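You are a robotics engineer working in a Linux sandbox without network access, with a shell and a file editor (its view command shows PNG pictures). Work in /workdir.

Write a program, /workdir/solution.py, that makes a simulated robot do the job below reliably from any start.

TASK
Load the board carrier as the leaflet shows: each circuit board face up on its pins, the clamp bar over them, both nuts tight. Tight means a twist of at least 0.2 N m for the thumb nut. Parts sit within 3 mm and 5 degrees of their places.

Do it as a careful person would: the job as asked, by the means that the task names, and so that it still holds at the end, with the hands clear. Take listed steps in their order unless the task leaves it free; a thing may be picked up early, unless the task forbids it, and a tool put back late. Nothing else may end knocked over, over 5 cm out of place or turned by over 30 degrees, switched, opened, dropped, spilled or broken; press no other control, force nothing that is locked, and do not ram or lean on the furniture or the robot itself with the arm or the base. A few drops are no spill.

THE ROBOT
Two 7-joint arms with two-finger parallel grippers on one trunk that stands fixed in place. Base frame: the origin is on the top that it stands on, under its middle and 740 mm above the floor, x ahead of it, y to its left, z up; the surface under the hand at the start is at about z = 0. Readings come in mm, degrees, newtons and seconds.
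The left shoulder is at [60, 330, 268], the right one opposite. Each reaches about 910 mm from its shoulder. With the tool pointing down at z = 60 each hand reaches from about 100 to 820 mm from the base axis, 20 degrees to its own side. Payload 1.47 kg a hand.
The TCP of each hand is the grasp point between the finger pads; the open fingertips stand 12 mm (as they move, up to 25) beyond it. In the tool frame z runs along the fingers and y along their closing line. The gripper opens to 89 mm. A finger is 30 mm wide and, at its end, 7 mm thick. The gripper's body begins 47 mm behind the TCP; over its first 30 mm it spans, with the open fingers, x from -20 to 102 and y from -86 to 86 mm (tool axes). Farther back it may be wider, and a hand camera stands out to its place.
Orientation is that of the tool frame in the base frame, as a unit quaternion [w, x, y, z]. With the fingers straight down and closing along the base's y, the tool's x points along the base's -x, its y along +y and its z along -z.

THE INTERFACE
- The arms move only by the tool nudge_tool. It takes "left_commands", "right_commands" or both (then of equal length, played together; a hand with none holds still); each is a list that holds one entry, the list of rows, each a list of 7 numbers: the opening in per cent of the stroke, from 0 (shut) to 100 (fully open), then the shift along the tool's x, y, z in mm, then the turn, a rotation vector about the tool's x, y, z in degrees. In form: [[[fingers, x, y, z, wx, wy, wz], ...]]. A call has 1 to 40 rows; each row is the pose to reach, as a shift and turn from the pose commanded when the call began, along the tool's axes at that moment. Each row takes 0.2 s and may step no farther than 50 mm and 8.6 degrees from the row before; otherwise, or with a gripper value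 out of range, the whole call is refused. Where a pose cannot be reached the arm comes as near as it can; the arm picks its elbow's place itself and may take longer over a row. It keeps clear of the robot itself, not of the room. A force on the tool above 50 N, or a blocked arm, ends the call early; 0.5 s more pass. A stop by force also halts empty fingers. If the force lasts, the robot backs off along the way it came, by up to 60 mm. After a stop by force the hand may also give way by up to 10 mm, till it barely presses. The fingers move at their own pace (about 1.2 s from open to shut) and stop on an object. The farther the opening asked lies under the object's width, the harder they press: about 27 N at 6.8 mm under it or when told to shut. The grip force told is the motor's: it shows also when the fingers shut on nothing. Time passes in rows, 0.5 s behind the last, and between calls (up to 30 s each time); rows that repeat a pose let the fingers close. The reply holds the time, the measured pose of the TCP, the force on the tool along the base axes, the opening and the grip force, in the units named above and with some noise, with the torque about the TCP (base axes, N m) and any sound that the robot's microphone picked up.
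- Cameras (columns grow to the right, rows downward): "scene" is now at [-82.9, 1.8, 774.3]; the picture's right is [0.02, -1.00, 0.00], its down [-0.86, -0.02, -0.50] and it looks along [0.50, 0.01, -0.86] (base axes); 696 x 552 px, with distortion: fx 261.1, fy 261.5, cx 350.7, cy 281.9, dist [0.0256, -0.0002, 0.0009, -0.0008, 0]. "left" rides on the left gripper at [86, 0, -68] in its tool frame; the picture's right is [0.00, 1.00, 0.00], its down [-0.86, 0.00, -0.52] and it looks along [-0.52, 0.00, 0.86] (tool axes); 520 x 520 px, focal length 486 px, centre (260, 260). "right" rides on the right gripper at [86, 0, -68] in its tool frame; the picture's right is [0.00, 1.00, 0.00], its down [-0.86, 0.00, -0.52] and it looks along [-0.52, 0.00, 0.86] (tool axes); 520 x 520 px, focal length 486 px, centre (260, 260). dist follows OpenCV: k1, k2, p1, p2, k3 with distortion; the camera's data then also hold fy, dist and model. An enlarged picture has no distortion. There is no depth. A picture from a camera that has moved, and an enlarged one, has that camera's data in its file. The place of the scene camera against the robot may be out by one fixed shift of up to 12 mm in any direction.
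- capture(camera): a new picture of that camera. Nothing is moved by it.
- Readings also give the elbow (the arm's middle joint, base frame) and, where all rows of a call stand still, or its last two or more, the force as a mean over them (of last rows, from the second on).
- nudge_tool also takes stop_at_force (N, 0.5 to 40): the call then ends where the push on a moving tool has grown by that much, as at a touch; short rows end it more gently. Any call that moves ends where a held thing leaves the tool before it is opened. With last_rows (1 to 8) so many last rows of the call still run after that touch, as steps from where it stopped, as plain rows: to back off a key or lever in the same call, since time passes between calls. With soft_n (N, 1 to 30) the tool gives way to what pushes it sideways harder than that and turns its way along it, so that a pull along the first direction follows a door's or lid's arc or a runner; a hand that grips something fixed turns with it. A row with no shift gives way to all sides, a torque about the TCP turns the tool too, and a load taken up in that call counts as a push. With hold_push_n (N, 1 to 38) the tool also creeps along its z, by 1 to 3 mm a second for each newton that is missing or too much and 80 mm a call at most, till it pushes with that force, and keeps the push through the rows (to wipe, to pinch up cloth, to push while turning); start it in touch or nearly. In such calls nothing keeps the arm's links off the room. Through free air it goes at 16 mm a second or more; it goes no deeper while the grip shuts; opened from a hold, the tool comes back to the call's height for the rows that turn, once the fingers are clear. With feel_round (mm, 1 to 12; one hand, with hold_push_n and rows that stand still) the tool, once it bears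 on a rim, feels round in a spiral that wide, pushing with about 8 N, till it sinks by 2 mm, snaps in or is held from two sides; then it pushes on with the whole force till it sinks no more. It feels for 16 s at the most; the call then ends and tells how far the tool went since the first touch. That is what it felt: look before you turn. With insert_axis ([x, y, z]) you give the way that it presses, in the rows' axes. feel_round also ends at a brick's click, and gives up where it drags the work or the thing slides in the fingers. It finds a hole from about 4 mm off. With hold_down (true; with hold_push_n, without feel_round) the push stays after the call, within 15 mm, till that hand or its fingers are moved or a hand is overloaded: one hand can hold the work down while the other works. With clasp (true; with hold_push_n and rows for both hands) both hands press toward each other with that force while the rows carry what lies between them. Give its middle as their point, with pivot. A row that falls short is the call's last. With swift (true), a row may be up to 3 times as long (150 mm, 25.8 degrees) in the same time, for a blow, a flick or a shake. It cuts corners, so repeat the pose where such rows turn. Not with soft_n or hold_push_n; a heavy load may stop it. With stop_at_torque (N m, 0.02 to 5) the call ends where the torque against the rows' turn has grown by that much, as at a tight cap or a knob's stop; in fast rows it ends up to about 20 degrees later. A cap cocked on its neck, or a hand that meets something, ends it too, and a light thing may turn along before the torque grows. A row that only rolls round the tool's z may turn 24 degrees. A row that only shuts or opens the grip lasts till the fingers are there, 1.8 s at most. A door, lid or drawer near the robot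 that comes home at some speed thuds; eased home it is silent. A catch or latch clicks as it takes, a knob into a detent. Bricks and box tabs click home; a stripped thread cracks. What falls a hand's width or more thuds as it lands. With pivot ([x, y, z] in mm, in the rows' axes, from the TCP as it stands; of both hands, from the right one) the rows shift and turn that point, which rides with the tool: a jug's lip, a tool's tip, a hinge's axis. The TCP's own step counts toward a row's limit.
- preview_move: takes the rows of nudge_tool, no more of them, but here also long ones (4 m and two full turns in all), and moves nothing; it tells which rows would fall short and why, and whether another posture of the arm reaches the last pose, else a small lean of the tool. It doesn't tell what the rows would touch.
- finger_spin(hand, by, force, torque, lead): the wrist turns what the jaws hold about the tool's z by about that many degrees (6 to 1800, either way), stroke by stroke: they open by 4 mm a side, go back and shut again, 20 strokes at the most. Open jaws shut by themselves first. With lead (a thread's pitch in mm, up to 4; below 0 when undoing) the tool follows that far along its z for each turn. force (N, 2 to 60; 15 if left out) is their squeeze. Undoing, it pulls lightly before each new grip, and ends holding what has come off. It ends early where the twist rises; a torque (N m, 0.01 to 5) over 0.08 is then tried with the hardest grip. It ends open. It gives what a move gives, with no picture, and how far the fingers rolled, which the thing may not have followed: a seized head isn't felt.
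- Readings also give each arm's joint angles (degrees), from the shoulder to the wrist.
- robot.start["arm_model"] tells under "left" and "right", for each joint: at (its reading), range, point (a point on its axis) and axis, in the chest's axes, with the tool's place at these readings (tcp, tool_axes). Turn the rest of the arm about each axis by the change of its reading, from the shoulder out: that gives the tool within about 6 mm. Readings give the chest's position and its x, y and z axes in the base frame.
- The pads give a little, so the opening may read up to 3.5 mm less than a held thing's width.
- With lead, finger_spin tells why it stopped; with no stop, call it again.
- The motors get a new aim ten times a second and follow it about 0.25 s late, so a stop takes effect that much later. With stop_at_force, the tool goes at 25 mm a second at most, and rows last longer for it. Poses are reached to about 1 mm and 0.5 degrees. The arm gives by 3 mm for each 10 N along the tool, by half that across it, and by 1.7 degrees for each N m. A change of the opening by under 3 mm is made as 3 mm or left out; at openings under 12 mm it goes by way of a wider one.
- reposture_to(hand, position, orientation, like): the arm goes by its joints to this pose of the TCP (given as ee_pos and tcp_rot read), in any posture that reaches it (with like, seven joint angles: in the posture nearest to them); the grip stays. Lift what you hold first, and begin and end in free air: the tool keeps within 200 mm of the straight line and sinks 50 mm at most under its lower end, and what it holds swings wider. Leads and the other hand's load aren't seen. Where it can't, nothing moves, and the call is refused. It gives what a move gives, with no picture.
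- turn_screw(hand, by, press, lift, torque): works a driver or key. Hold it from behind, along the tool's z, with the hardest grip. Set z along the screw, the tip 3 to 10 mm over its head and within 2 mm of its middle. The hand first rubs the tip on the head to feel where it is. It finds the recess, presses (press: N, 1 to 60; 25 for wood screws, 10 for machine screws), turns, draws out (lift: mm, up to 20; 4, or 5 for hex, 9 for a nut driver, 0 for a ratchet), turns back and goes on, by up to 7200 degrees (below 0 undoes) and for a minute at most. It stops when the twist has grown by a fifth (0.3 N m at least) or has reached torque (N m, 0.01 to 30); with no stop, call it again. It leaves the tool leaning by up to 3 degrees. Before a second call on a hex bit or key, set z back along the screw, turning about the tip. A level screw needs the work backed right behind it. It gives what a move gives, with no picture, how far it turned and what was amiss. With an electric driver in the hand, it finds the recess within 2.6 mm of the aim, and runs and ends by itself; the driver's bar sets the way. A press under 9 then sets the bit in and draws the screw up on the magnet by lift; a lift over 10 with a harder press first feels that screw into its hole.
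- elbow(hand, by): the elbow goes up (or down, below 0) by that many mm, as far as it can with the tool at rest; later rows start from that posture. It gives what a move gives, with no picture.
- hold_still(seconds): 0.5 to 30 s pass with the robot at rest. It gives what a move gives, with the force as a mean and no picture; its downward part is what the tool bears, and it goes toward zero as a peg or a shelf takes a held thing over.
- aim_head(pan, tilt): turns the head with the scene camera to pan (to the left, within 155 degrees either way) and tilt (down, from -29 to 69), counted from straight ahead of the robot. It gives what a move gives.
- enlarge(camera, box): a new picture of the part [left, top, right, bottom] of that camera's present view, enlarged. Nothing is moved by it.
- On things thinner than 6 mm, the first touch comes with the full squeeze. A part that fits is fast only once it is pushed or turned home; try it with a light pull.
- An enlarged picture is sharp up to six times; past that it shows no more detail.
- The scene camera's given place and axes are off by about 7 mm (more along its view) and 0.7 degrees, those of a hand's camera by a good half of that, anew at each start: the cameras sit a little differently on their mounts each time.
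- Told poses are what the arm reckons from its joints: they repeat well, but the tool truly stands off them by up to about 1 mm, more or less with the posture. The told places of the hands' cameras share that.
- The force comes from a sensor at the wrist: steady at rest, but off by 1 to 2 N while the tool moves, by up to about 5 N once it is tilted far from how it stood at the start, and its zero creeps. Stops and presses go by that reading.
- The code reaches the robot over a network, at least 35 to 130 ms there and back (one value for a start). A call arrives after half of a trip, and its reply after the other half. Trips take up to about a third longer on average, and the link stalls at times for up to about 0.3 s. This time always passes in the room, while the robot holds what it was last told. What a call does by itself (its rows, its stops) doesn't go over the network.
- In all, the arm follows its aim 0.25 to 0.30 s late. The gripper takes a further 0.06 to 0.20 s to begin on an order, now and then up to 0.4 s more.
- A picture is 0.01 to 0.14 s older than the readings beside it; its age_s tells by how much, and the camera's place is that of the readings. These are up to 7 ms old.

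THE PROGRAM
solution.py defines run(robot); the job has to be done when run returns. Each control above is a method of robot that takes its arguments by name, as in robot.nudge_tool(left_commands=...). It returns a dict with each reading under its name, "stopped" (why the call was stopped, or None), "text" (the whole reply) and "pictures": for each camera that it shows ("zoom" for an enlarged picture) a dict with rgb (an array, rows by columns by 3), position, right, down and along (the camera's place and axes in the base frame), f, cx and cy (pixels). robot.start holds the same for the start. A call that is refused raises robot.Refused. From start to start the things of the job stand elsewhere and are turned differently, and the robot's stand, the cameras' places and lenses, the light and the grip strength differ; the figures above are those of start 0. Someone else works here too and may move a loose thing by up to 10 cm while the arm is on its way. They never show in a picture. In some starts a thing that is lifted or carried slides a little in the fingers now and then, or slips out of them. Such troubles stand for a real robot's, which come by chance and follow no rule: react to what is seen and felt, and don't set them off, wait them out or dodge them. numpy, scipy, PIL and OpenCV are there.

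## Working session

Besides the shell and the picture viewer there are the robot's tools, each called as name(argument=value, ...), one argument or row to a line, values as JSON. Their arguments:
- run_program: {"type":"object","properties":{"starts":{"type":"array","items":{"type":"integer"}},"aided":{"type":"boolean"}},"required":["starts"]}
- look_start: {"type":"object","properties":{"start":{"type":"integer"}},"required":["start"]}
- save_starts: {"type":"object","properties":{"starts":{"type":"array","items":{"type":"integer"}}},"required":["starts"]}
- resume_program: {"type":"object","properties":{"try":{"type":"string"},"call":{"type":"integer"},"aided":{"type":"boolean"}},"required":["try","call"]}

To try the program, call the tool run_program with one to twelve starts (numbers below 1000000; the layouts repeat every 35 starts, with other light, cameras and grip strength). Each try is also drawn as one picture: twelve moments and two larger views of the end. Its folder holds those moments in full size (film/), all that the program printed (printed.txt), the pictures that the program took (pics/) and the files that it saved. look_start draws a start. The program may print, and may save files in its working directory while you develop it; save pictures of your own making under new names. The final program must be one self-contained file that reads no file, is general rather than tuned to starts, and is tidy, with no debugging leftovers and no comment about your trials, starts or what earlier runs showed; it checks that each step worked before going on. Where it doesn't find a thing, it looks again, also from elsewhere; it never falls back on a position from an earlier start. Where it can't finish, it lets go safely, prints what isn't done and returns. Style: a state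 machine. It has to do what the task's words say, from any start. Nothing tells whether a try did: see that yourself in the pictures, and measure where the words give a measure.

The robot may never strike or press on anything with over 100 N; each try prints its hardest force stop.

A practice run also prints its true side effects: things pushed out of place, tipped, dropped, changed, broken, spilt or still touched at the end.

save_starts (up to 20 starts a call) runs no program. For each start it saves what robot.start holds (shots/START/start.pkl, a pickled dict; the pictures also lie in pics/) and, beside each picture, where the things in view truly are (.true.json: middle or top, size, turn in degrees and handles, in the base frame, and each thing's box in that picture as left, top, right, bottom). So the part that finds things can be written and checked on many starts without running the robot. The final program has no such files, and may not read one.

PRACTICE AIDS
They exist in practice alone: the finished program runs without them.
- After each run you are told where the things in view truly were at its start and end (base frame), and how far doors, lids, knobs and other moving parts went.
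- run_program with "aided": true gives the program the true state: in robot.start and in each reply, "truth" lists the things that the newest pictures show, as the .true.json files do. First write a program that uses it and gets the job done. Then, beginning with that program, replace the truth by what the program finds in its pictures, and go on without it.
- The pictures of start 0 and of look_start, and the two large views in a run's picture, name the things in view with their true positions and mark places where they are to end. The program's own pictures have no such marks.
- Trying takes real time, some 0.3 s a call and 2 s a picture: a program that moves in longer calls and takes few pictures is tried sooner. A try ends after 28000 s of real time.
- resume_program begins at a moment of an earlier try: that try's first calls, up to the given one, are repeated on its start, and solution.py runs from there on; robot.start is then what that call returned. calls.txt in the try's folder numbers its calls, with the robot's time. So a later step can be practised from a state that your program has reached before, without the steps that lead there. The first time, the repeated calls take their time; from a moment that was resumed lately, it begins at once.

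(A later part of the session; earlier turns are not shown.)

View /workdir/m0.png

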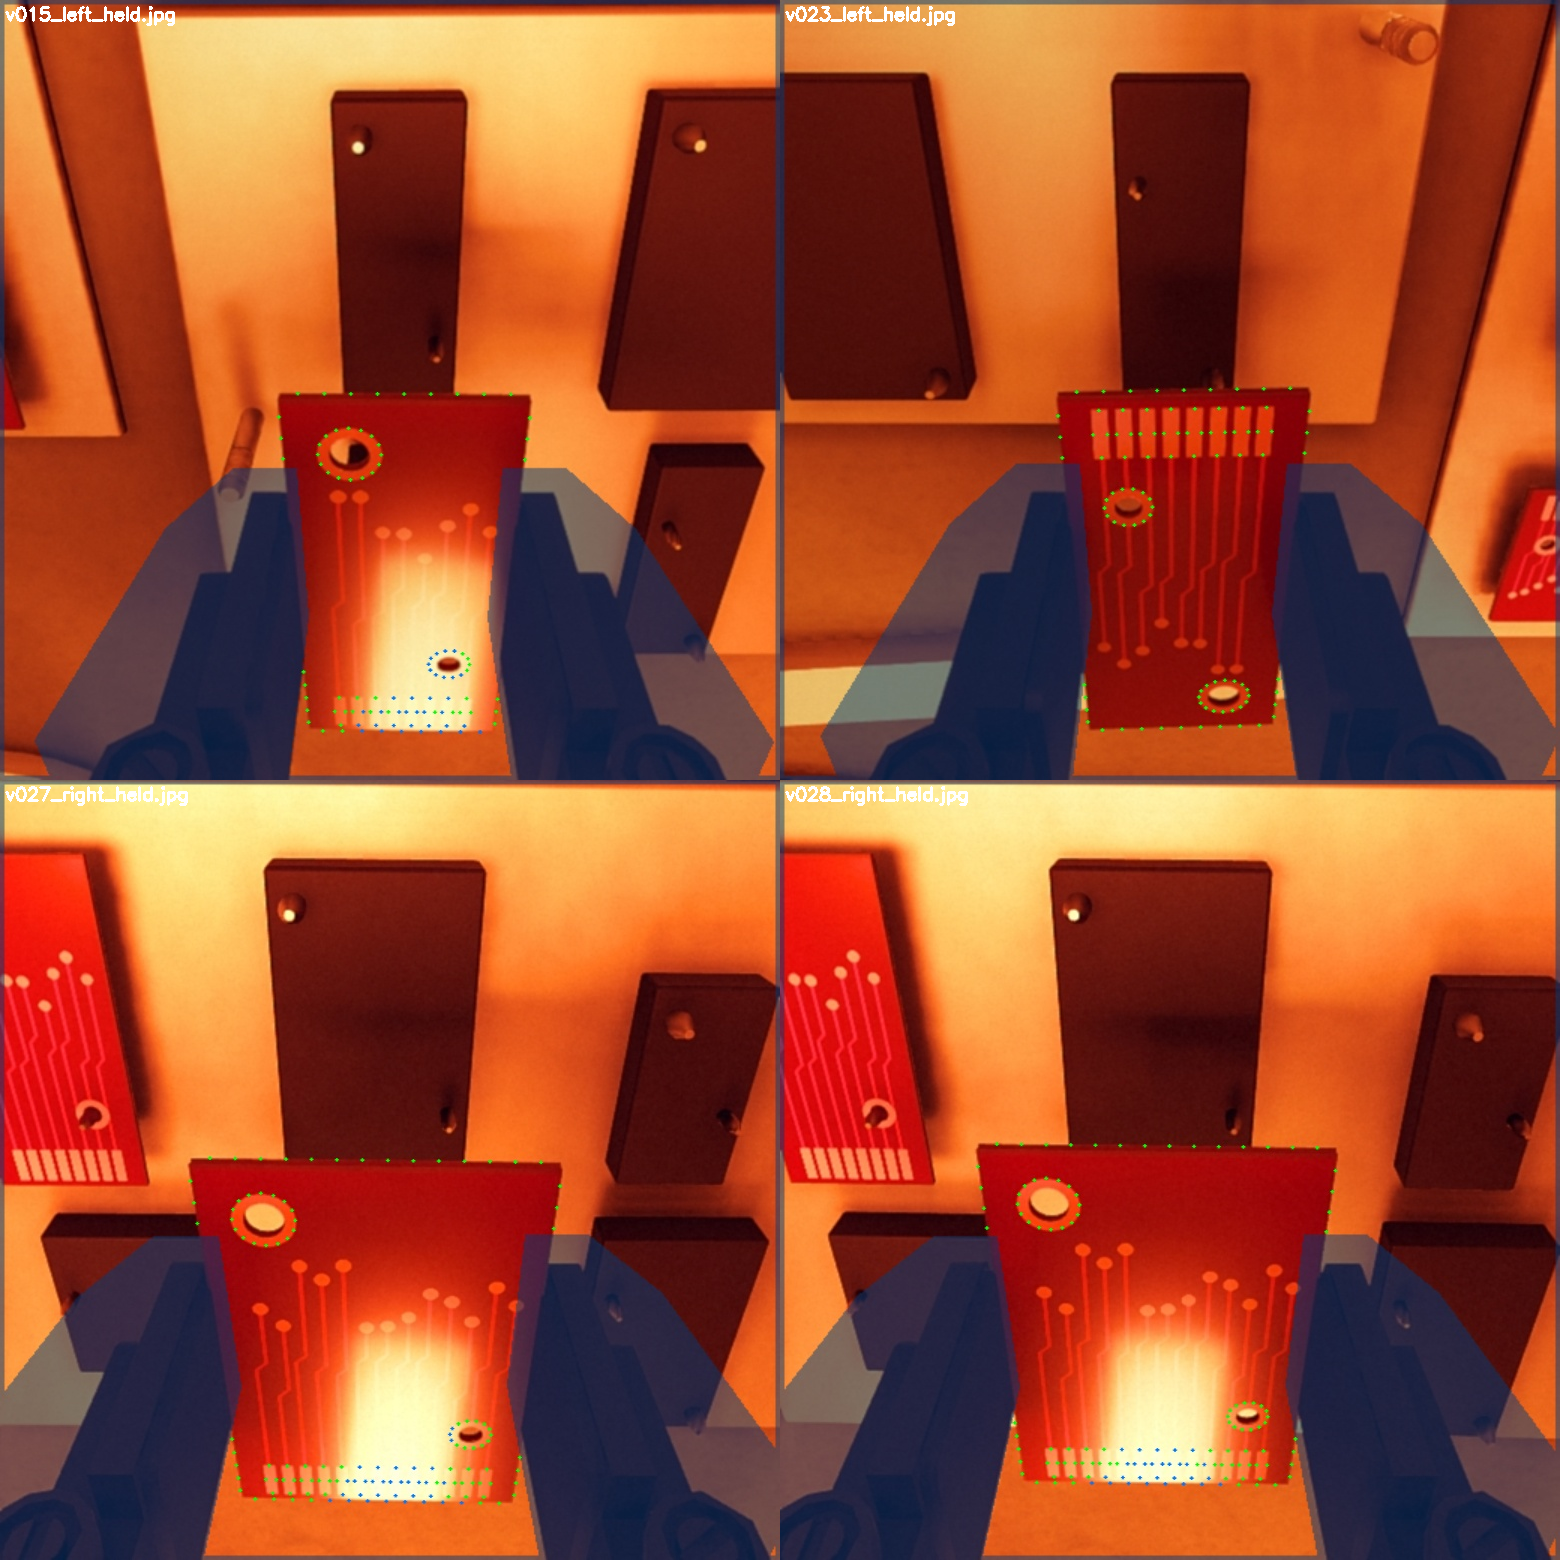

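```bash
cd /workdir; sed -n 420,530p runs/022_start46/log.txt | cut -c1-230
```

```text
   pick [(-0.5, 'left', 330, 0), (0.1, 'left', 210, 0), (0.3, 'left', 180, 0), (0.4, 'left', 150, 0)]
   grip 44 -> 43.7 0.1 F [ 0.7  0.1 -1.3] 
   go left [336. 501.  91.] q [-26. -14.  -6. 157.  -2.  37. 120.] dq 2.6 err [ 0.13  0.03 -0.13 -0.22  0.06 -0.22] 
   move [336.  501.2  91.5] err [-0.1  -0.01  0.13 -0.22  0.06 -0.1 ] F [ 0.9  0.1 -0.9] T [-0.02  0.12  0.  ] o 43.7  
   fit nut v062_left [336.56 500.27  17.93] yaw 0.01 tilt 0.01 score 0.87 seen 1.00
STATE GRASP first nut t=399 call 265
   move [336.5 500.3  55.5] err [-0.32 -0.09 -0.17 -0.22  0.06 -0.09] F [ 0.9  0.  -0.6] T [0.   0.12 0.01] o 43.7  
   move [336.5 500.3  31.5] err [ 0.18 -0.09  0.03 -0.22  0.06 -0.09] F [ 0.8  0.1 -0.6] T [-0.02  0.1   0.02] o 43.7  
   fit between v063_left [336.5  500.45  18.11] yaw -0.00 tilt 0.00 score 0.78 seen 1.00
   grip 17 -> 26.4 25.2 F [ 0.8  0.1 -0.5] 
   move [336.5 500.3  43.5] err [ 0.18 -0.09 -0.07 -0.22  0.06 -0.09] F [ 1.  -0.2 -1. ] T [0.03 0.14 0.  ] o 26.4  
   move [336.5 500.3  91.5] err [-0.02  0.01  0.13 -0.22  0.06 -0.09] F [ 0.8 -0.1 -1.1] T [0.01 0.11 0.  ] o 26.4  
STATE CARRY first nut t=408 call 271
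   go left [287. 195. 126.] q [ 32. -34.  -1. 165.  -1.  49. 126.] dq 2.2 err [ 0.03  0.06 -0.18 -0.02  0.01  0.1 ] 
   move [287.  195.1 126.1] err [ 0.46  0.14  0.28 -0.02  0.01  0.01] F [ 0.9 -0.2 -1.3] T [0.02 0.13 0.01] o 26.4  
STATE INSERT first nut t=411 call 273
   fit held v064_left [287.38 195.71 113.33] yaw -55.80 tilt 0.40 score 0.80 seen 0.72
   slid [-0.34  0.04  0.43 -0.34  0.26  0.  ]
   fit carrier v064_left [295.86  79.13  11.16] yaw -85.82 tilt 0.08 score 0.90 seen 0.45
   move [285.2 224.2  76.2] err [-0.95  0.06  0.26  0.15  0.14 -0.02] F [ 0.7  0.1 -0.8] T [-0.02  0.09  0.01] o 26.4  
   move [285.2 224.2  63.3] err [-0.15 -0.14  8.36  0.23  0.06  0.06] F [ 1.2  0.1 -0.5] T [-0.04  0.26  0.01] o 26.4 stopped in row 5 (left hand): the force on the tool changed by as much 
   height 5.864580475091557
   move [285.2 224.2  70.9] err [-0.15 -0.14  0.8   0.23  0.06  0.06] F [ 1.1  0.2 -0.4] T [-0.05  0.21 -0.01] o 26.4  
STATE WIND first nut t=416 call 277
   roll 275 [284.5 225.2  70.4] tilt 0.92 o 25.1 27.4 F [-2.   4.   1.1] T [0.09 0.18 0.  ] q [  71.  -43.  -57.  170.  -50.   49. -121.] 
   roll 30 [284.5 225.3  70.2] tilt 0.72 o 25.1 27.1 F [0.1 4.6 1. ] T [0.   0.17 0.02] q [  74.  -46.  -61.  169.  -54.   52. -148.] 
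   grip 35 -> 35.3 0.1 F [ 0.8 -0.3 -0.7] 
wind: there is no room to turn the first nut
STATE RECOVER first nut t=424 call 280
   move [285.3 224.2 110. ] err [-0.06  0.35  0.4   0.08 -0.11  0.01] F [ 0.9 -0.1 -1.1] T [0.02 0.12 0.01] o 35.3  
STATE SURVEY first nut t=426 call 281
   go left [493. 254. 478.] q [ 70.   0. -60.  75.   0. 105.   0.] dq 5.3 err [-0.27 -0.16 -0.48  0.24  0.1   0.1 ] 
   fit carrier v067_scene [296.55  79.93   9.58] yaw -85.88 tilt 0.03 score 0.98 seen 1.00
STATE LOCATE first nut t=429 call 286
   found [('nut', 154, -249, 0, 1.0), ('nut', 306, 237, 0, 1.0)]
STATE CHOOSE first nut t=429 call 286
STATE APPROACH first nut t=429 call 286
   pick [(-0.4, 'right', 0, 0), (-0.2, 'right', 330, 0), (-0.1, 'right', 300, 0), (0.1, 'right', 270, 0)]
   grip 44 -> 42.8 0.1 F [ 0.1 -0.2 -0.4] 
   go right [306. 237.  92.] q [  68.   37.   -1.   88.    1.   55. -114.] dq 0.6 err [ 0.56  0.88 -0.34  0.23  0.12 -0.11] 
   move [305.8 237.3  91.8] err [-0.26  0.48  0.44  0.11  0.12  0.  ] F [-0.3 -0.3  0.1] T [ 0.04 -0.06  0.01] o 42.8  
   fit nut v069_right [285.72 226.85  57.28] yaw -0.00 tilt 0.01 score 0.82 seen 1.00
STATE APPROACH first nut t=441 call 290
   pick [(-0.6, 'right', 0, 0), (-0.5, 'right', 30, 0), (-0.3, 'right', 330, 0), (-0.3, 'left', 270, 0)]
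   grip 44 -> 42.8 0.0 F [-0.3 -0.3  0. ] 
   go right [286. 227. 131.] q [  68.   30.    0.   92.   -0.   58. -112.] dq 0.4 err [ 0.21  0.35 -0.05  0.11  0.    0.  ] 
   move [285.7 226.9 130.8] err [-0.11  0.65  0.25  0.23  0.12  0.  ] F [-0.1 -0.3 -0.5] T [ 0.05 -0.02  0.  ] o 42.8  
   fit nut v070_right [285.86 226.37  57.03] yaw 0.01 tilt 0.01 score 0.83 seen 1.00
STATE GRASP first nut t=444 call 294
   move [285.9 226.4  94.5] err [0.34 0.83 0.4  0.11 0.11 0.  ] F [ 0.1 -0.3 -0.2] T [0.05 0.01 0.01] o 42.8  
   move [285.9 226.4  70.5] err [0.44 0.03 0.3  0.23 0.11 0.  ] F [-0.2 -0.5 -0.1] T [ 0.08 -0.04  0.02] o 42.8  
   fit between v071_right [286.   226.4   57.26] yaw -0.00 tilt 0.01 score 0.83 seen 1.00
   grip 17 -> 26.4 24.5 F [-0.5 -2.5  0.5] 
STATE WIND first nut t=450 call 298
   roll 265 [285.5 226.2  69.9] tilt 0.00 o 26.4 24.5 F [ 0.7 -0.3 -0.1] T [-0.03  0.04  0.02] q [105.  46. -48.  93.  39.  59. 130.] 
   roll 20 [285.8 226.1  69.8] tilt 0.23 o 26.4 23.8 F [ 0.2 -0.2 -0.2] T [ 0.   -0.05  0.  ] q [106.  48. -50.  92.  42.  60. 148.] 
   grip 35 -> 35.6 0.1 F [-0.1 -0.3 -0.2] 
   roll -300 [285.8 226.9  69.8] tilt 0.11 o 35.6 0.0 F [-0.4 -0.2  0. ] T [ 0.03 -0.06  0.01] q [  64.   35.    4.   95.   -3.   50. -126.] 
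   grip 17 -> 26.7 25.9 F [ 0.1 -2.7  1. ] 
   roll 280 [285.7 226.4  69.2] tilt 0.11 o 26.7 25.2 F [ 0.  -0.1 -0.1] T [ 0.04 -0.08 -0.01] q [104.  46. -46.  93.  38.  58. 130.] 
   roll 20 [285.9 226.3  69.2] tilt 0.16 o 26.7 25.7 F [ 0.7 -0.5  0.1] T [ 0.05 -0.02  0.01] q [107.  48. -51.  92.  42.  60. 148.] 
   grip 35 -> 34.7 0.1 F [ 0.  -0.5  0. ] 
   roll -300 [285.2 227.   68.5] tilt 0.00 o 34.7 0.0 F [-0.6  0.3 -0.5] T [-0.05 -0.08  0.01] q [  64.   36.    4.   95.   -3.   50. -125.] 
   grip 17 -> 25.1 26.9 F [ 1.3 -2.5  0.1] 
   roll 280 [285.6 226.8  69. ] tilt 0.16 o 25.1 27.5 F [ 1.2 -0.3  0.3] T [ 0.06 -0.03 -0.01] q [104.  46. -47.  93.  39.  58. 130.] 
   roll 25 [285.9 226.7  68.7] tilt 0.11 o 25.1 27.6 F [ 0.3 -1.2  2.5] T [-0.01 -0.05  0.03] q [106.  48. -50.  92.  42.  60. 154.] 
   grip 35 -> 35.3 0.0 F [-0.1 -0.2 -0.1] 
   roll -305 [286.1 226.7  68.1] tilt 0.11 o 35.3 0.1 F [-0.2 -0.2  0. ] T [ 0.03 -0.03  0.01] q [  63.   36.    6.   94.   -4.   50. -124.] 
   grip 17 -> 26.4 22.4 F [-0.2 -2.9  0.6] 
   roll 166 [284.9 225.1  67.6] tilt 0.41 o 26.0 22.1 F [-2.2 -6.5  2. ] T [0.06 0.1  0.03] q [ 90.  39. -27.  94.  21.  53.  26.] 
   grip 35 -> 35.3 0.0 F [-0.1 -0.1 -0.1] 
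   move [285.9 226.4 127.6] err [ 0.14 -0.27  0.03  0.06 -0.22 -0.12] F [-0.1 -0.4 -0.2] T [ 0.06 -0.01  0.02] o 35.3  
STATE VERIFY first nut t=493 call 316
   fit carrier v072_right [294.49  78.89  10.14] yaw -86.67 tilt 0.13 score 0.79 seen 0.28
   fit placed v072_right [286.38 225.06  54.65] yaw -149.24 tilt 0.61 score 0.82 seen 1.00
   placed 2.961838212456317 0.6118603627569195 2.9098082567013392
STATE CHOOSE first nut t=493 call 317
STATE APPROACH second nut t=493 call 317
   pick [(7.8, 'left', 210, -15), (7.9, 'left', 240, -15), (9.0, 'left', 180, -15), (12.1, 'left', 270, -15)]
   grip 44 -> 44.3 0.0 F [ 0.9 -0.2 -0.6] 
   go right [ 493. -254.  478.] q [ 70.   0. -60.  75.   0. 105.   0.] dq 6.1 err [-0.24 -0.12 -0.55  0.2   0.25 -0.1 ] 
   go left [ 173. -238.   89.] q [ 59.  29.  18. 105.   9.  43.  98.] dq 0.4 err [-0.51  0.08  0.28 -0.07  0.23  0.08] 
   move [ 172.6 -237.7   88.8] err [ 0.15 -0.25  0.06 -0.18  0.2   0.09] F [ 0.8 -0.3 -0.8] T [ 0.01  0.18 -0.03] o 44.3  
   fit nut v073_left [ 153.62 -248.67   18.18] yaw 0.03 tilt 0.02 score 0.78 seen 1.00
STATE GRASP second nut t=502 call 322
   move [ 164.4 -242.4   54.2] err [-0.22 -0.47 -0.08 -0.06  0.22  0.2 ] F [ 0.7  0.  -0.7] T [-0.01  0.14 -0.03] o 44.3  
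   move [ 159.  -245.5   31. ] err [-0.05 -0.16  0.3  -0.17  0.19  0.21] F [ 0.8 -0.3 -0.7] T [ 0.03  0.17 -0.04] o 44.3  
   fit between v074_left [ 153.59 -248.77   18.26] yaw 0.00 tilt 0.01 score 0.75 seen 1.00
   grip 17 -> 24.8 27.1 F [ 0.7 -0.1 -0.5] 
   move [ 159.  -245.5   43. ] err [-0.05 -0.06 -0.6  -0.18  0.19  0.1 ] F [ 0.6 -0.6 -0.9] T [ 0.07  0.12 -0.05] o 24.8  
   move [ 169.8 -239.3   89.4] err [ 0.1  -0.17 -0.27 -0.18  0.19  0.1 ] F [ 0.8  0.  -1.1] T [-0.02  0.18 -0.03] o 24.8  
STATE STAGE second nut t=510 call 328
   TEXT reposture_to ['stopped (left hand): the held thing left the tool; the commanded pose is now the measured one']
   go left [291.  72. 131.] q [ 62. -19. -21. 155.  12.  40.  96.] dq 31.5 err [-174.3    72.67   57.67    4.45    0.11   20.35] stopped (left hand): the held thing left the tool; the commanded pose is now the measured one
stage: the left arm was stopped: stopped (left hand): the held thing left the tool; the commanded pose is now the measured one
STATE RECOVER second nut t=512 call 329
   grip 35 -> 34.7 0.1 F [ 0.6 -0.2 -0.7] 
STATE SURVEY second nut t=514 call 330
   go left [493. 254. 478.] q [ 70.   0. -60.  75.   0. 105.   0.] dq 13.7 err [-0.45 -0.64 -0.18 -0.22  0.14 -0.01] 
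   fit carrier v077_scene [296.65  80.05   9.41] yaw -85.88 tilt 0.02 score 0.98 seen 1.00
STATE LOCATE second nut t=516 call 335
   found [('nut', 304, 236, 0, 1.0)]
STATE CHOOSE second nut t=516 call 335
STATE HUNT second nut t=516 call 335
   grip 89.0 -> 88.7 0.0 F [-0.3  0.2 -0.4] 
   go right [196. -94. 210.] q [ 65. -40.  -5. 154.  -3.  66. -92.] dq 0.6 err [ 0.16 -0.2  -0.5  -0.07 -0.34 -0.04] 
   move [196.  -94.5 210. ] err [-0.03 -0.01  0.6  -0.05 -0.22  0.07] F [-0.2 -0.1 -0.4] T [ 0.02 -0.03  0.01] o 88.7  
   fit nut v079_right [ 187.11 -191.63   11.11] yaw 0.00 tilt 0.00 score 0.40 seen 1.00
   grip 89.0 -> 88.7 0.0 F [-0.2 -0.1 -0.3] 
   go right [ 143. -143.  210.] q [ 66. -59.   0. 163.   0.  76. -44.] dq 0.7 err [ 0.23  0.04  0.1  -0.25  0.04  0.05] 
   move [ 142.6 -142.8  210. ] err [ 0.16  0.43  0.1  -0.16 -0.03  0.05] F [ 0.3 -0.1 -0.2] T [0.01 0.03 0.01] o 88.7  
```

```bash
cd /workdir; n=$(grep -n "APPROACH first nut" runs/022_start35/log.txt | head -1 | cut -d: -f1); sed -n "$((n-14)),$((n+75))p" runs/022_start35/log.txt | cut -c1-230
```

```text
STATE INSERT clamp bar t=286 call 198
   fit held v051_right [330.47 -59.83  94.95] yaw 99.40 tilt 0.16 score 0.87 seen 0.20
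   slid [-0.   -0.39  0.25  0.    0.06 -0.07]
   fit carrier v051_right [326.41 -29.67  11.23] yaw -80.95 tilt 0.07 score 0.96 seen 0.31
   move [325.9 -29.2  72.4] err [ 0.6   0.25  0.03  0.07 -0.15  0.22] F [ 0.1 -0.2 -1.6] T [ 0.03  0.01 -0.01] o 28.1  
   move [325.9 -29.2  47.5] err [-0.1   0.55  4.83  0.13  0.1   0.06] F [-0.1 -0.5 -1.5] T [0.07 0.03 0.04] o 28.1 stopped in row 17 (right hand): the force on the tool changed by as mu 
   height 2.3235088477744625
   grip 37 -> 37.6 0.0 F [ 0.  -0.5 -0.1] 
   move [325.8 -29.5 112.3] err [ 0.22 -0.3   0.8   0.14  0.1  -0.1 ] F [ 0.3 -0.4 -0.3] T [0.06 0.05 0.  ] o 37.6  
STATE VERIFY clamp bar t=294 call 203
   fit carrier v052_right [326.54 -29.52  11.17] yaw -80.88 tilt 0.12 score 0.94 seen 0.41
   fit placed v052_right [326.67 -29.62  34.24] yaw 99.14 tilt 0.13 score 1.00 seen 0.57
   placed 0.5472003912947554 0.13280250442939873 -0.5244265151354526
STATE CHOOSE clamp bar t=294 call 204
STATE APPROACH first nut t=294 call 204
   pick [(-0.6, 'left', 300, 0), (-0.5, 'left', 270, 0), (-0.2, 'left', 240, 0), (-0.2, 'left', 210, 0)]
   grip 44 -> 44.1 0.1 F [-0.4  0.4  0.6] 
   go right [ 493. -253.  478.] q [ 70.   0. -60.  75.   0. 105.   0.] dq 41.6 err [-0.44  0.07 -0.86  0.11  0.01 -0.22] 
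   go left [531. 242.  91.] q [ 42.  15. -32. 125.  12.  43. 122.] dq 1.5 err [-0.3   0.15 -0.41  0.06  0.1  -0.17] 
   move [531.1 242.2  91.4] err [ 0.28 -0.28  0.31  0.06  0.1  -0.01] F [0.2 0.1 0.6] T [ 0.    0.03 -0.01] o 44.1  
   fit nut v053_left [532.12 241.18  18.34] yaw -0.00 tilt 0.01 score 0.77 seen 1.00
STATE GRASP first nut t=306 call 209
   move [532.2 241.   55.5] err [0.09 0.8  0.03 0.06 0.1  0.  ] F [-0.2  0.2  0.8] T [-0.02 -0.03  0.  ] o 44.1  
   move [532.2 241.   31.5] err [-0.11 -0.1  -0.07  0.06  0.1   0.  ] F [0.1 0.5 0.5] T [-0.07  0.01  0.  ] o 44.1  
   fit between v054_left [532.13 241.26  18.31] yaw 0.00 tilt 0.01 score 0.65 seen 1.00
   grip 17 -> 24.7 27.5 F [0.1 0.6 0.8] 
   move [532.2 241.   43.5] err [ 0.09  0.2  -0.17  0.06  0.1   0.  ] F [-0.2  0.5  0.6] T [-0.06 -0.04  0.  ] o 24.7  
   move [532.2 241.   91.5] err [-0.11  0.3   0.63  0.06  0.1   0.  ] F [0.2 0.4 0.1] T [-0.05  0.02  0.  ] o 24.7  
STATE CARRY first nut t=314 call 215
   go left [293.  86. 126.] q [ 48. -17.  -1. 152.  -1.  44. 116.] dq 1.9 err [ 0.53  0.41  0.01 -0.15 -0.16 -0.12] 
   move [292.7  86.5 126.1] err [ 0.58  0.35 -0.01 -0.15 -0.16 -0.12] F [0.2 0.5 0.4] T [-0.07  0.03  0.  ] o 24.7  
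STATE INSERT first nut t=318 call 217
   fit held v055_left [293.18  86.68 112.57] yaw -50.77 tilt 0.60 score 0.93 seen 0.72
   slid [-0.01 -0.18 -0.13 -0.24 -0.31  0.  ]
   fit carrier v055_left [325.26 -30.39  11.41] yaw -80.36 tilt 0.17 score 0.89 seen 0.36
   move [301.  113.5  76.9] err [ 0.64 -0.03  0.26  0.14  0.06 -0.  ] F [-0.1  0.6  0.4] T [-0.08 -0.02 -0.01] o 24.7  
   move [301.  113.5  64. ] err [-0.36 -0.03  7.86 -0.02  0.09 -0.  ] F [ 1.1 -0.7 -2.3] T [-0.05 -0.02  0.  ] o 24.7 stopped in row 5 (left hand): the force on the tool changed by as much 
   height 5.356314787693499
   move [301.  113.5  71.1] err [ 0.14 -0.03  0.8   0.14  0.06 -0.  ] F [-1.9  0.   1.7] T [-0.04  0.11  0.  ] o 24.7  
STATE WIND first nut t=323 call 221
   roll 265 [301.3 113.8  70.8] tilt 0.36 o 24.7 27.6 F [-0.6  0.5  0.2] T [-0.09 -0.02 -0.03] q [  72.  -12.  -32.  158.  -12.   33. -144.] 
   grip 35 -> 35.3 0.0 F [-0.2  0.3  0.6] 
   roll -295 [301.1 112.8  70.9] tilt 0.49 o 35.3 0.1 F [-0.1  0.4  0.6] T [-0.04 -0.01  0.  ] q [ 39. -10.   3. 158.   0.  33. 142.] 
   grip 17 -> 27.0 24.2 F [-0.7  0.3  0.7] 
   roll 295 [301.7 113.6  70. ] tilt 0.47 o 27.0 24.5 F [2.4 1.6 0.3] T [ 0.   -0.1   0.01] q [  74.  -12.  -34.  158.  -13.   33. -144.] 
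   grip 35 -> 35.0 0.1 F [-0.2  0.4  0.6] 
   roll -295 [301.  113.5  69.6] tilt 0.51 o 35.0 0.0 F [0.1 0.5 0.8] T [-0.07  0.02  0.01] q [ 38. -10.   4. 158.   1.  33. 141.] 
   grip 17 -> 25.1 25.7 F [0.  0.5 1. ] 
   roll 295 [301.4 113.8  69. ] tilt 0.36 o 24.7 25.7 F [-0.1  1.2  0.6] T [-0.08 -0.02 -0.03] q [  73.  -12.  -33.  158.  -12.   33. -145.] 
   grip 35 -> 35.3 0.0 F [-0.2  0.5  0.4] 
   roll -295 [300.9 113.   69. ] tilt 0.57 o 35.3 0.2 F [-0.1  0.1  0.5] T [-0.02 -0.02 -0.01] q [ 37. -10.   5. 158.   1.  32. 141.] 
   grip 17 -> 27.0 24.3 F [0.1 0.1 0.6] 
   roll 295 [301.5 113.7  68.3] tilt 0.47 o 27.0 24.4 F [-0.5  0.4  0.5] T [-0.07 -0.02 -0.04] q [  71.  -11.  -31.  158.  -11.   33. -145.] 
   grip 35 -> 35.0 0.0 F [-0.2  0.5  0.4] 
   roll -300 [301.1 113.3  68. ] tilt 0.65 o 35.0 0.3 F [0.  0.  0.4] T [0. 0. 0.] q [ 39. -10.   3. 158.   0.  32. 147.] 
   grip 17 -> 26.2 23.6 F [-0.7 -0.2  0.6] 
   roll 238 [300.5 113.6  67.5] tilt 0.36 o 25.1 26.2 F [-4.4  1.2  2. ] T [-0.14 -0.19  0.  ] q [ 63. -10. -23. 158.  -8.  32. -86.] 
   grip 35 -> 35.3 0.0 F [0.1 0.5 0.3] 
   move [301.  113.  127.2] err [ 0.    0.66 -0.14 -0.05  0.16  0.05] F [-0.3  0.3 -0.1] T [-0.04 -0.05 -0.01] o 35.3  
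STATE VERIFY first nut t=371 call 240
   fit carrier v056_left [326.24 -30.62  11.46] yaw -80.30 tilt 0.02 score 0.80 seen 0.20
   fit placed v056_left [301.72 113.89  54.17] yaw 102.47 tilt 0.83 score 0.83 seen 1.00
   placed 1.274007109154064 0.8282693413951698 1.1167480433469592
STATE CHOOSE first nut t=371 call 241
STATE APPROACH second nut t=371 call 241
   pick [(0.5, 'right', 330, 0), (1.1, 'right', 0, 0), (1.3, 'left', 0, 0), (1.3, 'right', 300, 0)]
   grip 44 -> 43.7 0.0 F [ 0.2 -0.2 -0.1] 
   go left [493. 254. 478.] q [ 70.   0. -60.  75.   0. 105.   0.] dq 9.4 err [-0.04  0.04 -0.3   0.12  0.11 -0.02] 
   go right [ 524. -158.   91.] q [  28.   16.   -8.  122.    3.   43. -132.] dq 1.2 err [-0.25  0.15 -0.08 -0.22  0.07  0.  ] 
   move [ 524.  -158.4   91.4] err [ 0.29  0.01  0.28 -0.08  0.15  0.  ] F [ 0.3 -0.2 -0.1] T [0.04 0.05 0.01] o 43.7  
   fit nut v057_right [ 524.32 -158.16   18.59] yaw 0.04 tilt 0.01 score 0.77 seen 1.00
STATE GRASP second nut t=384 call 246
   move [ 524.6 -158.3   55.5] err [ 0.37  0.35 -0.47 -0.08  0.14  0.02] F [ 0.2 -0.2  0. ] T [0.04 0.04 0.01] o 43.7  
   move [ 524.6 -158.3   31.5] err [-0.03 -0.05 -0.07 -0.08  0.14  0.13] F [0.2 0.1 0.1] T [-0.01  0.04  0.  ] o 43.7  
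   fit between v058_right [ 524.   -157.77   18.76] yaw 0.03 tilt 0.02 score 0.67 seen 1.00
   grip 17 -> 26.2 25.2 F [0.1 0.1 0.3] 
   move [ 524.6 -158.3   43.5] err [ 0.37  0.05  0.33 -0.08  0.14  0.02] F [ 0.  -0.2 -0.2] T [0.04 0.01 0.01] o 26.2  
   move [ 524.6 -158.3   91.5] err [ 0.27  0.25  0.13 -0.08  0.14  0.13] F [0.2 0.  0.1] T [0.01 0.04 0.01] o 26.2  
STATE CARRY second nut t=393 call 252
   go right [ 379. -185.  126.] q [  30.  -14.   -5.  150.   -2.   44. -134.] dq 2.1 err [-0.08  0.13 -0.32 -0.26 -0.08  0.07] 
   move [ 379.1 -185.2  126.4] err [ 0.12  0.19  0.22 -0.26 -0.08  0.07] F [ 0.2 -0.1 -0.1] T [0.02 0.04 0.  ] o 26.2  
STATE INSERT second nut t=396 call 254
   fit held v059_right [ 378.82 -184.61  113.8 ] yaw 9.62 tilt 0.34 score 0.79 seen 0.72
   slid [-0.36  0.39  0.6  -0.04 -0.11  0.  ]
   fit carrier v059_right [326.95 -29.37  11.29] yaw -80.90 tilt 0.13 score 0.96 seen 0.17
   move [ 350.5 -173.9   76.1] err [-0.08  0.28  0.02 -0.01 -0.01 -0.05] F [ 0.3 -0.3 -0.4] T [0.05 0.05 0.02] o 26.2  
   move [ 350.5 -173.9   63.2] err [-0.48 -0.12  8.42 -0.14 -0.1  -0.05] F [ 1.  -0.1 -2.9] T [0.1  0.   0.01] o 26.2 stopped in row 4 (right hand): the force on the tool changed by as muc 
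   height 5.915116954295286
   move [ 350.5 -173.9   70.8] err [ 0.02 -0.12  0.8   0.01  0.1  -0.05] F [-2.1 -0.3  0.7] T [0.06 0.07 0.01] o 26.2  
STATE WIND second nut t=400 call 258
```

```bash
cd /workdir; grep -n "^[a-z_]*: \|TEXT" runs/022_start35/log.txt | cut -c1-150;  n=$(grep -n "isn't where it was" runs/022_start35/log.txt | head -1 | cut -d: -f1); sed -n "$((n-22)),$((n+62))p" runs/022_start35/log.txt | cut -c1-230
```

```text
427:   TEXT nudge_tool ['stopped in row 6 (right hand): the torque grew by the amount asked; the commanded pose is now the measured one']
459:insert: the carrier isn't where it was
468:insert: the carrier isn't where it was
472:   TEXT reposture_to ['stopped (left hand): the held thing left the tool; the commanded pose is now the measured one']
474:put_back: the left arm was stopped: stopped (left hand): the held thing left the tool; the commanded pose is now the measured one
504:   TEXT nudge_tool ['stopped in row 9 (left hand): the torque grew by the amount asked; the commanded pose is now the measured one']
STATE CHOOSE second nut t=484 call 291
STATE APPROACH first nut t=484 call 291
   pick [(-1.2, 'left', 330, 0), (-1.2, 'left', 0, 0), (-1.1, 'right', 90, 0), (-0.9, 'left', 300, 0)]
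   grip 44 -> 44.5 0.1 F [0.1 0.3 0. ] 
   go right [ 493. -253.  478.] q [ 70.   0. -60.  75.   0. 105.   0.] dq 8.3 err [ 0.14 -0.34 -0.46 -0.02  0.22  0.12] 
   go left [304. 115. 127.] q [ 51. -19.  -9. 154.  -4.  45. 114.] dq 1.6 err [ 0.33 -0.25  0.52  0.   -0.    0.15] 
   move [303.9 114.6 126.5] err [ 0.28  0.3  -0.22  0.   -0.    0.15] F [0.  0.4 0. ] T [-0.05  0.   -0.01] o 44.5  
   fit nut v061_left [300.46 113.53  54.27] yaw -80.91 tilt 0.01 score 0.75 seen 1.00
STATE GRASP first nut t=492 call 296
   move [300.  112.6  90.1] err [0.09 0.05 0.23 0.   0.   0.16] F [-0.2  0.3  0.4] T [-0.02 -0.03  0.  ] o 44.5  
   move [300.  112.6  66.1] err [0.29 0.05 0.53 0.   0.   0.16] F [-0.1  0.2  0.6] T [-0.03 -0.01 -0.01] o 44.5  
   fit between v062_left [300.32 113.91  54.75] yaw -80.85 tilt 0.01 score 0.77 seen 1.00
   grip 17 -> 27.0 24.4 F [-0.7  0.2  0.6] 
   move [300.  112.6  78.1] err [-1.21 -0.25 -4.07  0.25  0.04  0.16] F [ 0.4 -4.2 -9.9] T [-0.09  0.07  0.02] o 27.0  []
   move [299.  112.2 122. ] err [-0.19  0.9   0.2   0.35  0.1  -0.09] F [ -0.9  -0.2 -10. ] T [0.09 0.24 0.  ] o 27.7  
STATE CARRY first nut t=501 call 302
   go left [293.  87. 127.] q [ 49. -17.  -2. 152.  -1.  45. 116.] dq 1.0 err [-0.01 -0.21  0.65  0.44  0.16 -0.11] 
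   move [293.2  86.7 127.1] err [-0.2   0.16 -0.65  0.51  0.07 -0.11] F [-0.1  1.9 -9.3] T [0.09 0.21 0.02] o 27.7  
STATE INSERT first nut t=504 call 304
   fit held v063_left [293.5   86.76 112.9 ] yaw -81.00 tilt 11.61 score 0.78 seen 0.77
   slid [ 0.17  0.64  0.5  -0.03 11.28 -0.14]
   fit carrier v063_left [328.16 -28.57  11.47] yaw -82.19 tilt 0.01 score 0.08 seen 0.33
insert: the carrier isn't where it was
STATE RECOVER first nut t=504 call 305
STATE CARRY first nut t=504 call 305
   go left [299.  96. 130.] q [ 30. -26.  16. 162.  15.  33. 132.] dq 1.5 err [-0.87 -0.38 -0.46 -0.11 -0.4  -0.05] 
   move [298.6  96.3 130.1] err [-0.4  -0.14 -0.04  0.06 -0.39  0.02] F [ 0.3 -0.5 -9.8] T [-0.12  0.16  0.07] o 27.7  
STATE INSERT first nut t=506 call 307
   fit held v064_left [300.38  92.42 115.56] yaw -50.26 tilt 12.12 score 0.84 seen 0.77
   slid [ 1.3  -1.2  -1.38  6.17 10.87  0.15]
   fit carrier v064_left [328.84 -35.67  10.73] yaw -81.23 tilt 0.12 score 0.10 seen 0.51
insert: the carrier isn't where it was
STATE RECOVER first nut t=506 call 308
STATE PUT_BACK first nut t=506 call 308
   go left [300. 103. 136.] q [ 19. -15.  24. 147.   9.  55.  60.] dq 0.4 err [-0.03  0.22  0.29  0.17  0.06  0.06] 
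   TEXT reposture_to ['stopped (left hand): the held thing left the tool; the commanded pose is now the measured one']
   go left [307. 116. 133.] q [  1.  -1.  39. 133.   2.  71. -12.] dq 3.9 err [ 1.03 -0.12 -3.19 -1.05  2.6  -5.8 ] stopped (left hand): the held thing left the tool; the commanded pose is now the measured one
put_back: the left arm was stopped: stopped (left hand): the held thing left the tool; the commanded pose is now the measured one
STATE RECOVER first nut t=511 call 310
   grip 35 -> 35.3 0.0 F [-0.2  0.2  0.2] 
STATE SURVEY first nut t=513 call 311
   go left [493. 254. 478.] q [ 70.   0. -60.  75.   0. 105.   0.] dq 30.5 err [ 0.08  0.12  0.2  -0.02 -0.22 -0.14] 
   fit carrier v067_scene [317.25 -16.9   10.57] yaw -79.88 tilt 0.14 score 0.98 seen 1.00
STATE LOCATE first nut t=515 call 316
   found []
STATE CHOOSE first nut t=515 call 316
STATE APPROACH first nut t=515 call 316
   pick [(-1.6, 'left', 330, 0), (-1.5, 'left', 0, 0), (-1.3, 'left', 300, 0), (-1.0, 'left', 270, 0)]
   grip 44 -> 44.5 0.1 F [-0.2  0.   0.2] 
   go left [292. 127. 126.] q [ 38. -23.   3. 158.   2.  45. 110.] dq 0.8 err [ 0.21 -0.18  0.17  0.07 -0.09 -0.1 ] 
   move [291.6 126.8 126.1] err [ 0.4   0.16 -0.07  0.07 -0.09  0.06] F [-0.2  0.4  0.3] T [-0.05 -0.03  0.  ] o 44.5  
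   fit nut v069_left [291.63 126.81  53.78] yaw -79.88 tilt 0.01 score 0.85 seen 1.00
STATE GRASP first nut t=522 call 320
   move [291.4 126.2  90.1] err [-0.6   0.32  0.03  0.23 -0.12  0.07] F [-0.3  0.2  0.6] T [-0.02 -0.04  0.  ] o 44.5  
   move [291.4 126.2  66.1] err [-0.1  -0.28  0.03  0.07 -0.09  0.07] F [-0.2  0.2  0.2] T [-0.01 -0.03 -0.02] o 44.5  
   fit between v070_left [291.42 127.21  53.79] yaw -79.87 tilt 0.02 score 0.88 seen 1.00
   grip 17 -> 27.0 24.4 F [ 0.5 -0.2  0.5] 
STATE WIND first nut t=528 call 324
   roll 6 [291.2 125.9  66.1] tilt 0.11 o 27.0 23.6 F [-0.5  0.2  0.9] T [-0.04  0.01 -0.02] q [ 37. -12.   4. 161.   2.  31. 104.] 
   roll 6 [291. 126.  66.] tilt 0.11 o 27.0 24.4 F [-0.5  0.6  0.9] T [ 0.01 -0.06  0.03] q [ 38. -12.   4. 161.   2.  31.  98.] 
   roll 6 [290.9 126.1  66. ] tilt 0.11 o 27.0 24.0 F [-0.5  0.4  0.1] T [ 0.    0.01 -0.01] q [ 39. -12.   3. 161.   2.  31.  92.] 
   roll 6 [290.8 126.3  66. ] tilt 0.23 o 27.0 24.7 F [-3.8 -0.7  1.3] T [-0.02 -0.05  0.03] q [ 39. -12.   2. 161.   1.  31.  87.] 
   roll 6 [290.4 126.5  65.9] tilt 0.36 o 27.0 24.7 F [-3.1  0.4  1.4] T [-0.07 -0.05 -0.01] q [ 40. -12.   2. 161.   1.  31.  80.] 
   roll 235 [291.2 127.6  65.4] tilt 0.26 o 24.7 25.9 F [-1.2  3.3  1.5] T [-0.01 -0.04  0.02] q [  74.  -15.  -35.  161.  -16.   32. -142.] 
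   grip 35 -> 35.3 0.1 F [-0.1  0.   0.4] 
   roll -295 [291.2 126.2  65.2] tilt 0.26 o 35.3 0.1 F [-0.3  0.5  0.3] T [-0.05 -0.04 -0.01] q [ 34. -12.   8. 161.   4.  31. 139.] 
   grip 17 -> 27.0 24.5 F [1.9 1.3 0.2] 
   TEXT nudge_tool ['stopped in row 9 (left hand): the torque grew by the amount asked; the commanded pose is now the measured one']
   roll 148 [291.  128.4  64.9] tilt 0.41 o 27.0 24.5 F [-0.2 -0.3  0. ] T [ 0.01 -0.02 -0.1 ] q [ 53. -12. -12. 161.  -5.  32.  -2.] stopped in row 9 (left hand): the torque grew by the amount asked; the commanded pose is now the
   roll 6 [291.  128.5  64.9] tilt 0.41 o 27.0 24.2 F [0.  0.2 0.6] T [0.01 0.02 0.04] q [ 53. -12. -13. 161.  -6.  32.  -8.] 
   roll 6 [291.1 128.5  64.8] tilt 0.49 o 27.0 24.4 F [0.1 0.3 0.3] T [ 0.01 -0.02  0.05] q [ 54. -13. -14. 161.  -6.  32. -14.] 
   roll 6 [291.2 128.6  64.8] tilt 0.49 o 27.0 24.5 F [0.7 0.7 0. ] T [-0.01 -0.03  0.01] q [ 54. -13. -14. 161.  -6.  32. -19.] 
   roll 6 [291.4 128.6  64.8] tilt 0.41 o 27.0 24.2 F [0.3 0.2 0.4] T [-0.04 -0.04  0.05] q [ 55. -13. -15. 161.  -7.  32. -25.] 
   roll 6 [291.5 128.7  64.8] tilt 0.41 o 27.0 24.3 F [2.9 0.5 0.4] T [0.03 0.01 0.05] q [ 56. -13. -16. 161.  -7.  32. -31.] 
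   roll 6 [291.6 128.7  64.8] tilt 0.41 o 27.0 24.6 F [3.5 1.2 0.3] T [0.01 0.   0.06] q [ 56. -13. -17. 161.  -7.  32. -37.] 
   roll 6 [291.8 128.8  64.8] tilt 0.26 o 27.0 24.3 F [2.8 0.2 0.4] T [0.09 0.   0.06] q [ 57. -13. -17. 161.  -8.  32. -42.] 
   roll 6 [291.9 128.8  64.8] tilt 0.26 o 27.0 24.0 F [3.3 1.  0.6] T [ 0.03 -0.01  0.1 ] q [ 58. -13. -18. 161.  -8.  32. -48.] 
   roll 6 [292.1 128.7  64.7] tilt 0.36 o 27.0 24.2 F [3.  0.7 0.2] T [0.01 0.03 0.07] q [ 58. -13. -19. 161.  -8.  32. -54.] 
   roll 6 [292.  128.7  64.7] tilt 0.51 o 27.0 24.2 F [3.5 0.2 0.3] T [0.11 0.03 0.08] q [ 59. -13. -20. 161.  -9.  32. -60.] 
   roll 6 [292.1 128.6  64.7] tilt 0.51 o 27.0 24.3 F [3.4 1.  0.5] T [ 0.04 -0.01  0.07] q [ 60. -13. -20. 161.  -9.  32. -65.] 
   roll 6 [292.2 128.5  64.7] tilt 0.57 o 27.0 25.0 F [5.1 1.3 0.4] T [0.   0.   0.09] q [ 60. -13. -21. 161. -10.  32. -71.] 
   roll 6 [292.3 128.4  64.7] tilt 0.57 o 27.0 24.6 F [5.5 1.2 0.1] T [ 0.1  -0.1   0.06] q [ 61. -13. -22. 161. -10.  32. -77.] 
   roll 6 [292.3 128.4  64.7] tilt 0.26 o 27.0 24.2 F [4.8 1.6 0.4] T [ 0.01 -0.23  0.1 ] q [ 62. -13. -23. 161. -10.  32. -83.] 
   roll 6 [292.4 128.3  64.7] tilt 0.16 o 27.0 24.3 F [5.3 1.8 0. ] T [ 0.   -0.19  0.07] q [ 66. -13. -27. 161. -12.  32. -87.] 
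   roll 6 [292.4 128.2  64.7] tilt 0.11 o 27.0 24.1 F [4.5 1.2 0.4] T [-0.05 -0.21  0.1 ] q [ 66. -14. -28. 161. -12.  32. -93.] 
```

```bash
cd /workdir; grep "^   height" runs/022_start44/log.txt | awk '{printf "%.1f ",$2}'; echo; for r in runs/016_start37 runs/019* runs/022*; do echo $r; grep "^   slid" $r/log.txt | tr -d '[]' | awk '{ if ($2*$2+$3*$3+$4*$4>2.5 || $5*$5+$6*$6>6) print "   ",$0}'; done; sed -n 1815,1836p runs/022_start44/log.txt | cut -c1-200;  sed -n 2140,2160p runs/022_start44/log.txt | cut -c1-200
```

```text
0.4 0.3 -0.1 0.1 0.4 -0.1 0.5 -0.3 0.6 4.8 0.1 0.2 0.1 0.1 -0.0 -0.2 -0.0 0.2 -0.1 -0.1 -0.9 0.2 -0.0 0.3 -0.2 0.0 0.2 -0.3 0.0 0.4 0.2 0.1 -0.0 0.0 0.0 0.5 -0.2 0.4 -0.1 -0.0 -0.1 0.0 0.2 0.0 0.4 0.2 0.3 1.0 0.3 0.3 0.3 -0.3 -0.2 0.2 -0.2 -0.1 -0.1 0.0 0.3 0.0 -0.1 -0.1 0.0 0.2 -2.2 -0.1 -0.2 0.1 0.0 0.1 -2.2 -0.0 0.2 4.4 0.1 -0.2 0.2 4.9 4.2 4.6 4.7 4.6 4.8 5.4 4.9 6.6 4.3 
runs/016_start37
runs/019_start37
       slid -1.3  -6.42 -5.38 -4.9  -3.68  3.19
       slid -1.52 -8.97 -8.19 -6.63 -2.81  1.9 
       slid  1.28 -1.93 -0.47 -0.75 -0.77 -2.77
       slid -0.22 -0.93  1.42  0.18 -2.63 -0.16
       slid -0.76  1.07 -1.46 -0.18  1.48  0.01
       slid  0.01  0.04  1.93  0.   -0.08 -0.09
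runs/019_start6
       slid -0.95 -0.52  2.45 -2.67  9.24  2.81
       slid -3.45  1.46  0.51  0.57  0.67  0.61
       slid -1.13 -7.65 -8.08 -4.19  2.46 -1.33
       slid -2.08 -0.42  1.6  -0.76 -2.64 -1.  
       slid -2.29 -0.5   1.99 -0.95 -2.76 -1.11
       slid  0.    0.1   1.66  0.   -0.06  0.19
runs/022_start35
       slid  0.17  0.64  0.5  -0.03 11.28 -0.14
       slid  1.3  -1.2  -1.38  6.17 10.87  0.15
runs/022_start40
runs/022_start41
       slid  0.34  0.96  1.51 -0.56  1.51  0.07
       slid -0.13 -0.12  1.61 -0.46 -1.68 -0.08
runs/022_start44
       slid -0.01 -0.14 -3.04 -0.9   0.26  0.28
       slid  0.32  0.88 -1.97  0.3  -0.17 -0.06
       slid  0.07  0.42 -4.17  0.63 -0.29  0.16
       slid  0.36 -1.71 -3.57  4.66 -1.18 -0.06
runs/022_start46
       slid  0.16  0.19 -3.62 -0.24  0.73 -0.34
       slid  0.22 -1.5   0.56  0.21 -1.01 -0.14
runs/022_start61
   move [214.2 -32.9 119.6] err [ 0.32  0.35  0.19 -0.   -0.   -0.  ] F [ 0.   0.4 -1.3] T [-0.07 -0.09  0.  ] o 35.2  
STATE APPROACH second nut t=3306 call 1332
   pick [(8.4, 'right', 90, -28), (8.5, 'right', 120, -28), (8.8, 'left', 60, 28), (8.8, 'left', 270, 28)]
   grip 44 -> 44.0 0.0 F [-0.1  0.5 -1.5] 
   go right [283. -45. 120.] q [ -9.  14.  56. 125.   1.  71.  28.] dq 1.8 err [ 0.77 -0.27 -0.08  0.08  0.02  0.03] 
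   move [282.6 -44.8 119.7] err [ 0.48  0.5  -0.29  0.03  0.14 -0.08] F [-0.2  0.6 -1.1] T [-0.1   0.03  0.01] o 44.0  
   fit nut v213_right [243.44 -57.81  51.75] yaw 110.33 tilt 0.01 score 0.82 seen 1.00
STATE GRASP second nut t=3337 call 1336
   move [266.3 -49.3  87.9] err [ 0.42 -0.28 -0.28  0.09  0.02  0.02] F [-0.4  0.2 -0.7] T [-0.03 -0.01  0.  ] o 44.0  
   move [255.7 -53.2  66.7] err [ 0.18 -0.26 -0.19  0.09  0.02  0.02] F [-0.3  0.4 -1. ] T [-0.07  0.01  0.01] o 44.0  
   fit between v214_right [243.99 -57.81  52.36] yaw 110.36 tilt 0.02 score 0.92 seen 1.00
   grip 17 -> 26.8 24.4 F [-0.4  0.4 -0.6] 
   move [255.7 -53.2  78.7] err [-0.52 -0.16 -0.19  0.04  0.14 -0.08] F [ 0.   0.3 -1.6] T [-0.06  0.08 -0.01] o 26.8  
   move [276.8 -45.4 121.1] err [-0.15  0.   -0.07  0.04  0.14 -0.08] F [-0.3  0.5 -1.5] T [-0.09  0.02  0.01] o 26.8  
STATE STAGE second nut t=3346 call 1342
   go right [258. -54. 134.] q [-15.   6.  63. 130.   8.  73.  24.] dq 0.1 err [-0.01  0.24 -0.12 -0.03  0.   -0.11] 
   move [257.9 -54.1 133.6] err [ 0.33 -0.01  0.11 -0.03  0.   -0.11] F [ 0.2  0.2 -1.3] T [-0.05  0.1  -0.02] o 17.2  
   TEXT nudge_tool ['stopped in row 1 (right hand): the held thing left the tool; the commanded pose is now the measured one']
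   move [256.2 -54.6  78.5] err [ 1.25  0.38 50.3  -0.05  0.01 -0.22] F [-0.3  0.1 -1.6] T [-0.04  0.05 -0.01] o 17.2 stopped in row 1 (right hand): the held thing left the tool; the comma 
stage: the right hand fell short: stopped in row 1 (right hand): the held thing left the tool; the commanded pose is now the measured one
STATE RECOVER second nut t=3348 call 1345
   grip 35 -> 35.2 0.0 F [-0.3  0.  -1.2] 
   move [255.7 -54.7  79.1] err [-0.6   0.09  0.15 -0.13 -0.1   0.11] F [-0.1  1.   0.2] T [-0.14 -0.05  0.11] o 24.8  
   move [255.7 -54.7  64.6] err [-0.1  -0.31  6.85 -0.13 -0.1   0.11] F [0.2 1.2 1. ] T [-0.16 -0.06  0.12] o 24.8 stopped in row 7 (left hand): the force on the tool changed by as much 
   height 4.328580232075446
   grip 35 -> 35.2 0.2 F [-0.1  1.1  0.4] 
   move [282.  -44.8 124.4] err [-0.15 -0.21  0.11  0.1   0.07  0.03] F [-0.2  1.2  0. ] T [-0.18 -0.04  0.12] o 35.2  
STATE APPROACH second nut t=4070 call 1581
   pick [(8.6, 'left', 210, 28), (8.7, 'right', 0, -28), (8.7, 'right', 120, -28), (8.7, 'left', 90, -28)]
   grip 44 -> 44.4 0.1 F [-0.1  1.1  0.2] 
   go left [284. -65. 120.] q [   1.   35.   59.  109.   -8.   71. -126.] dq 0.4 err [ 0.1   0.28 -0.19 -0.05 -0.   -0.1 ] 
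   move [284.5 -65.3 119.7] err [ 0.15  0.48 -0.19 -0.11 -0.    0.12] F [-0.2  1.1  0.1] T [-0.14 -0.05  0.12] o 44.4  
   fit nut v248_left [245.38 -58.99  57.17] yaw 140.35 tilt 0.00 score 0.65 seen 1.00
STATE GRASP second nut t=4100 call 1585
   move [268.  -62.8  92.4] err [ 0.46  0.15  0.65 -0.07  0.1   0.02] F [-0.2  1.1  0.3] T [-0.15 -0.06  0.13] o 44.4  
   move [256.9 -61.   71.3] err [-0.44 -0.04  0.14 -0.1   0.1   0.13] F [0.  1.1 0.3] T [-0.15 -0.05  0.13] o 44.4  
   fit between v249_left [245.3  -59.28  58.64] yaw 140.36 tilt 0.02 score 0.60 seen 1.00
   grip 17 -> 26.8 23.9 F [-0.2  1.   0.2] 
   move [256.9 -61.   83.3] err [-0.24  0.06 -0.26  0.04  0.1   0.05] F [-0.2  1.  -0.1] T [-0.13 -0.06  0.11] o 26.8  
   TEXT nudge_tool ['stopped in row 5 (left hand): the held thing left the tool; the commanded pose is now the measured one']
   move [279.2 -64.7 125.6] err [ 0.05 -0.17  0.66  0.04  0.1   0.05] F [-0.3  1.1  0.1] T [-0.15 -0.06  0.11] o 17.2 stopped in row 5 (left hand): the held thing left the tool; the comman 
grasp: the left hand fell short: stopped in row 5 (left hand): the held thing left the tool; the commanded pose is now the measured one
STATE RECOVER second nut t=4109 call 1591
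```

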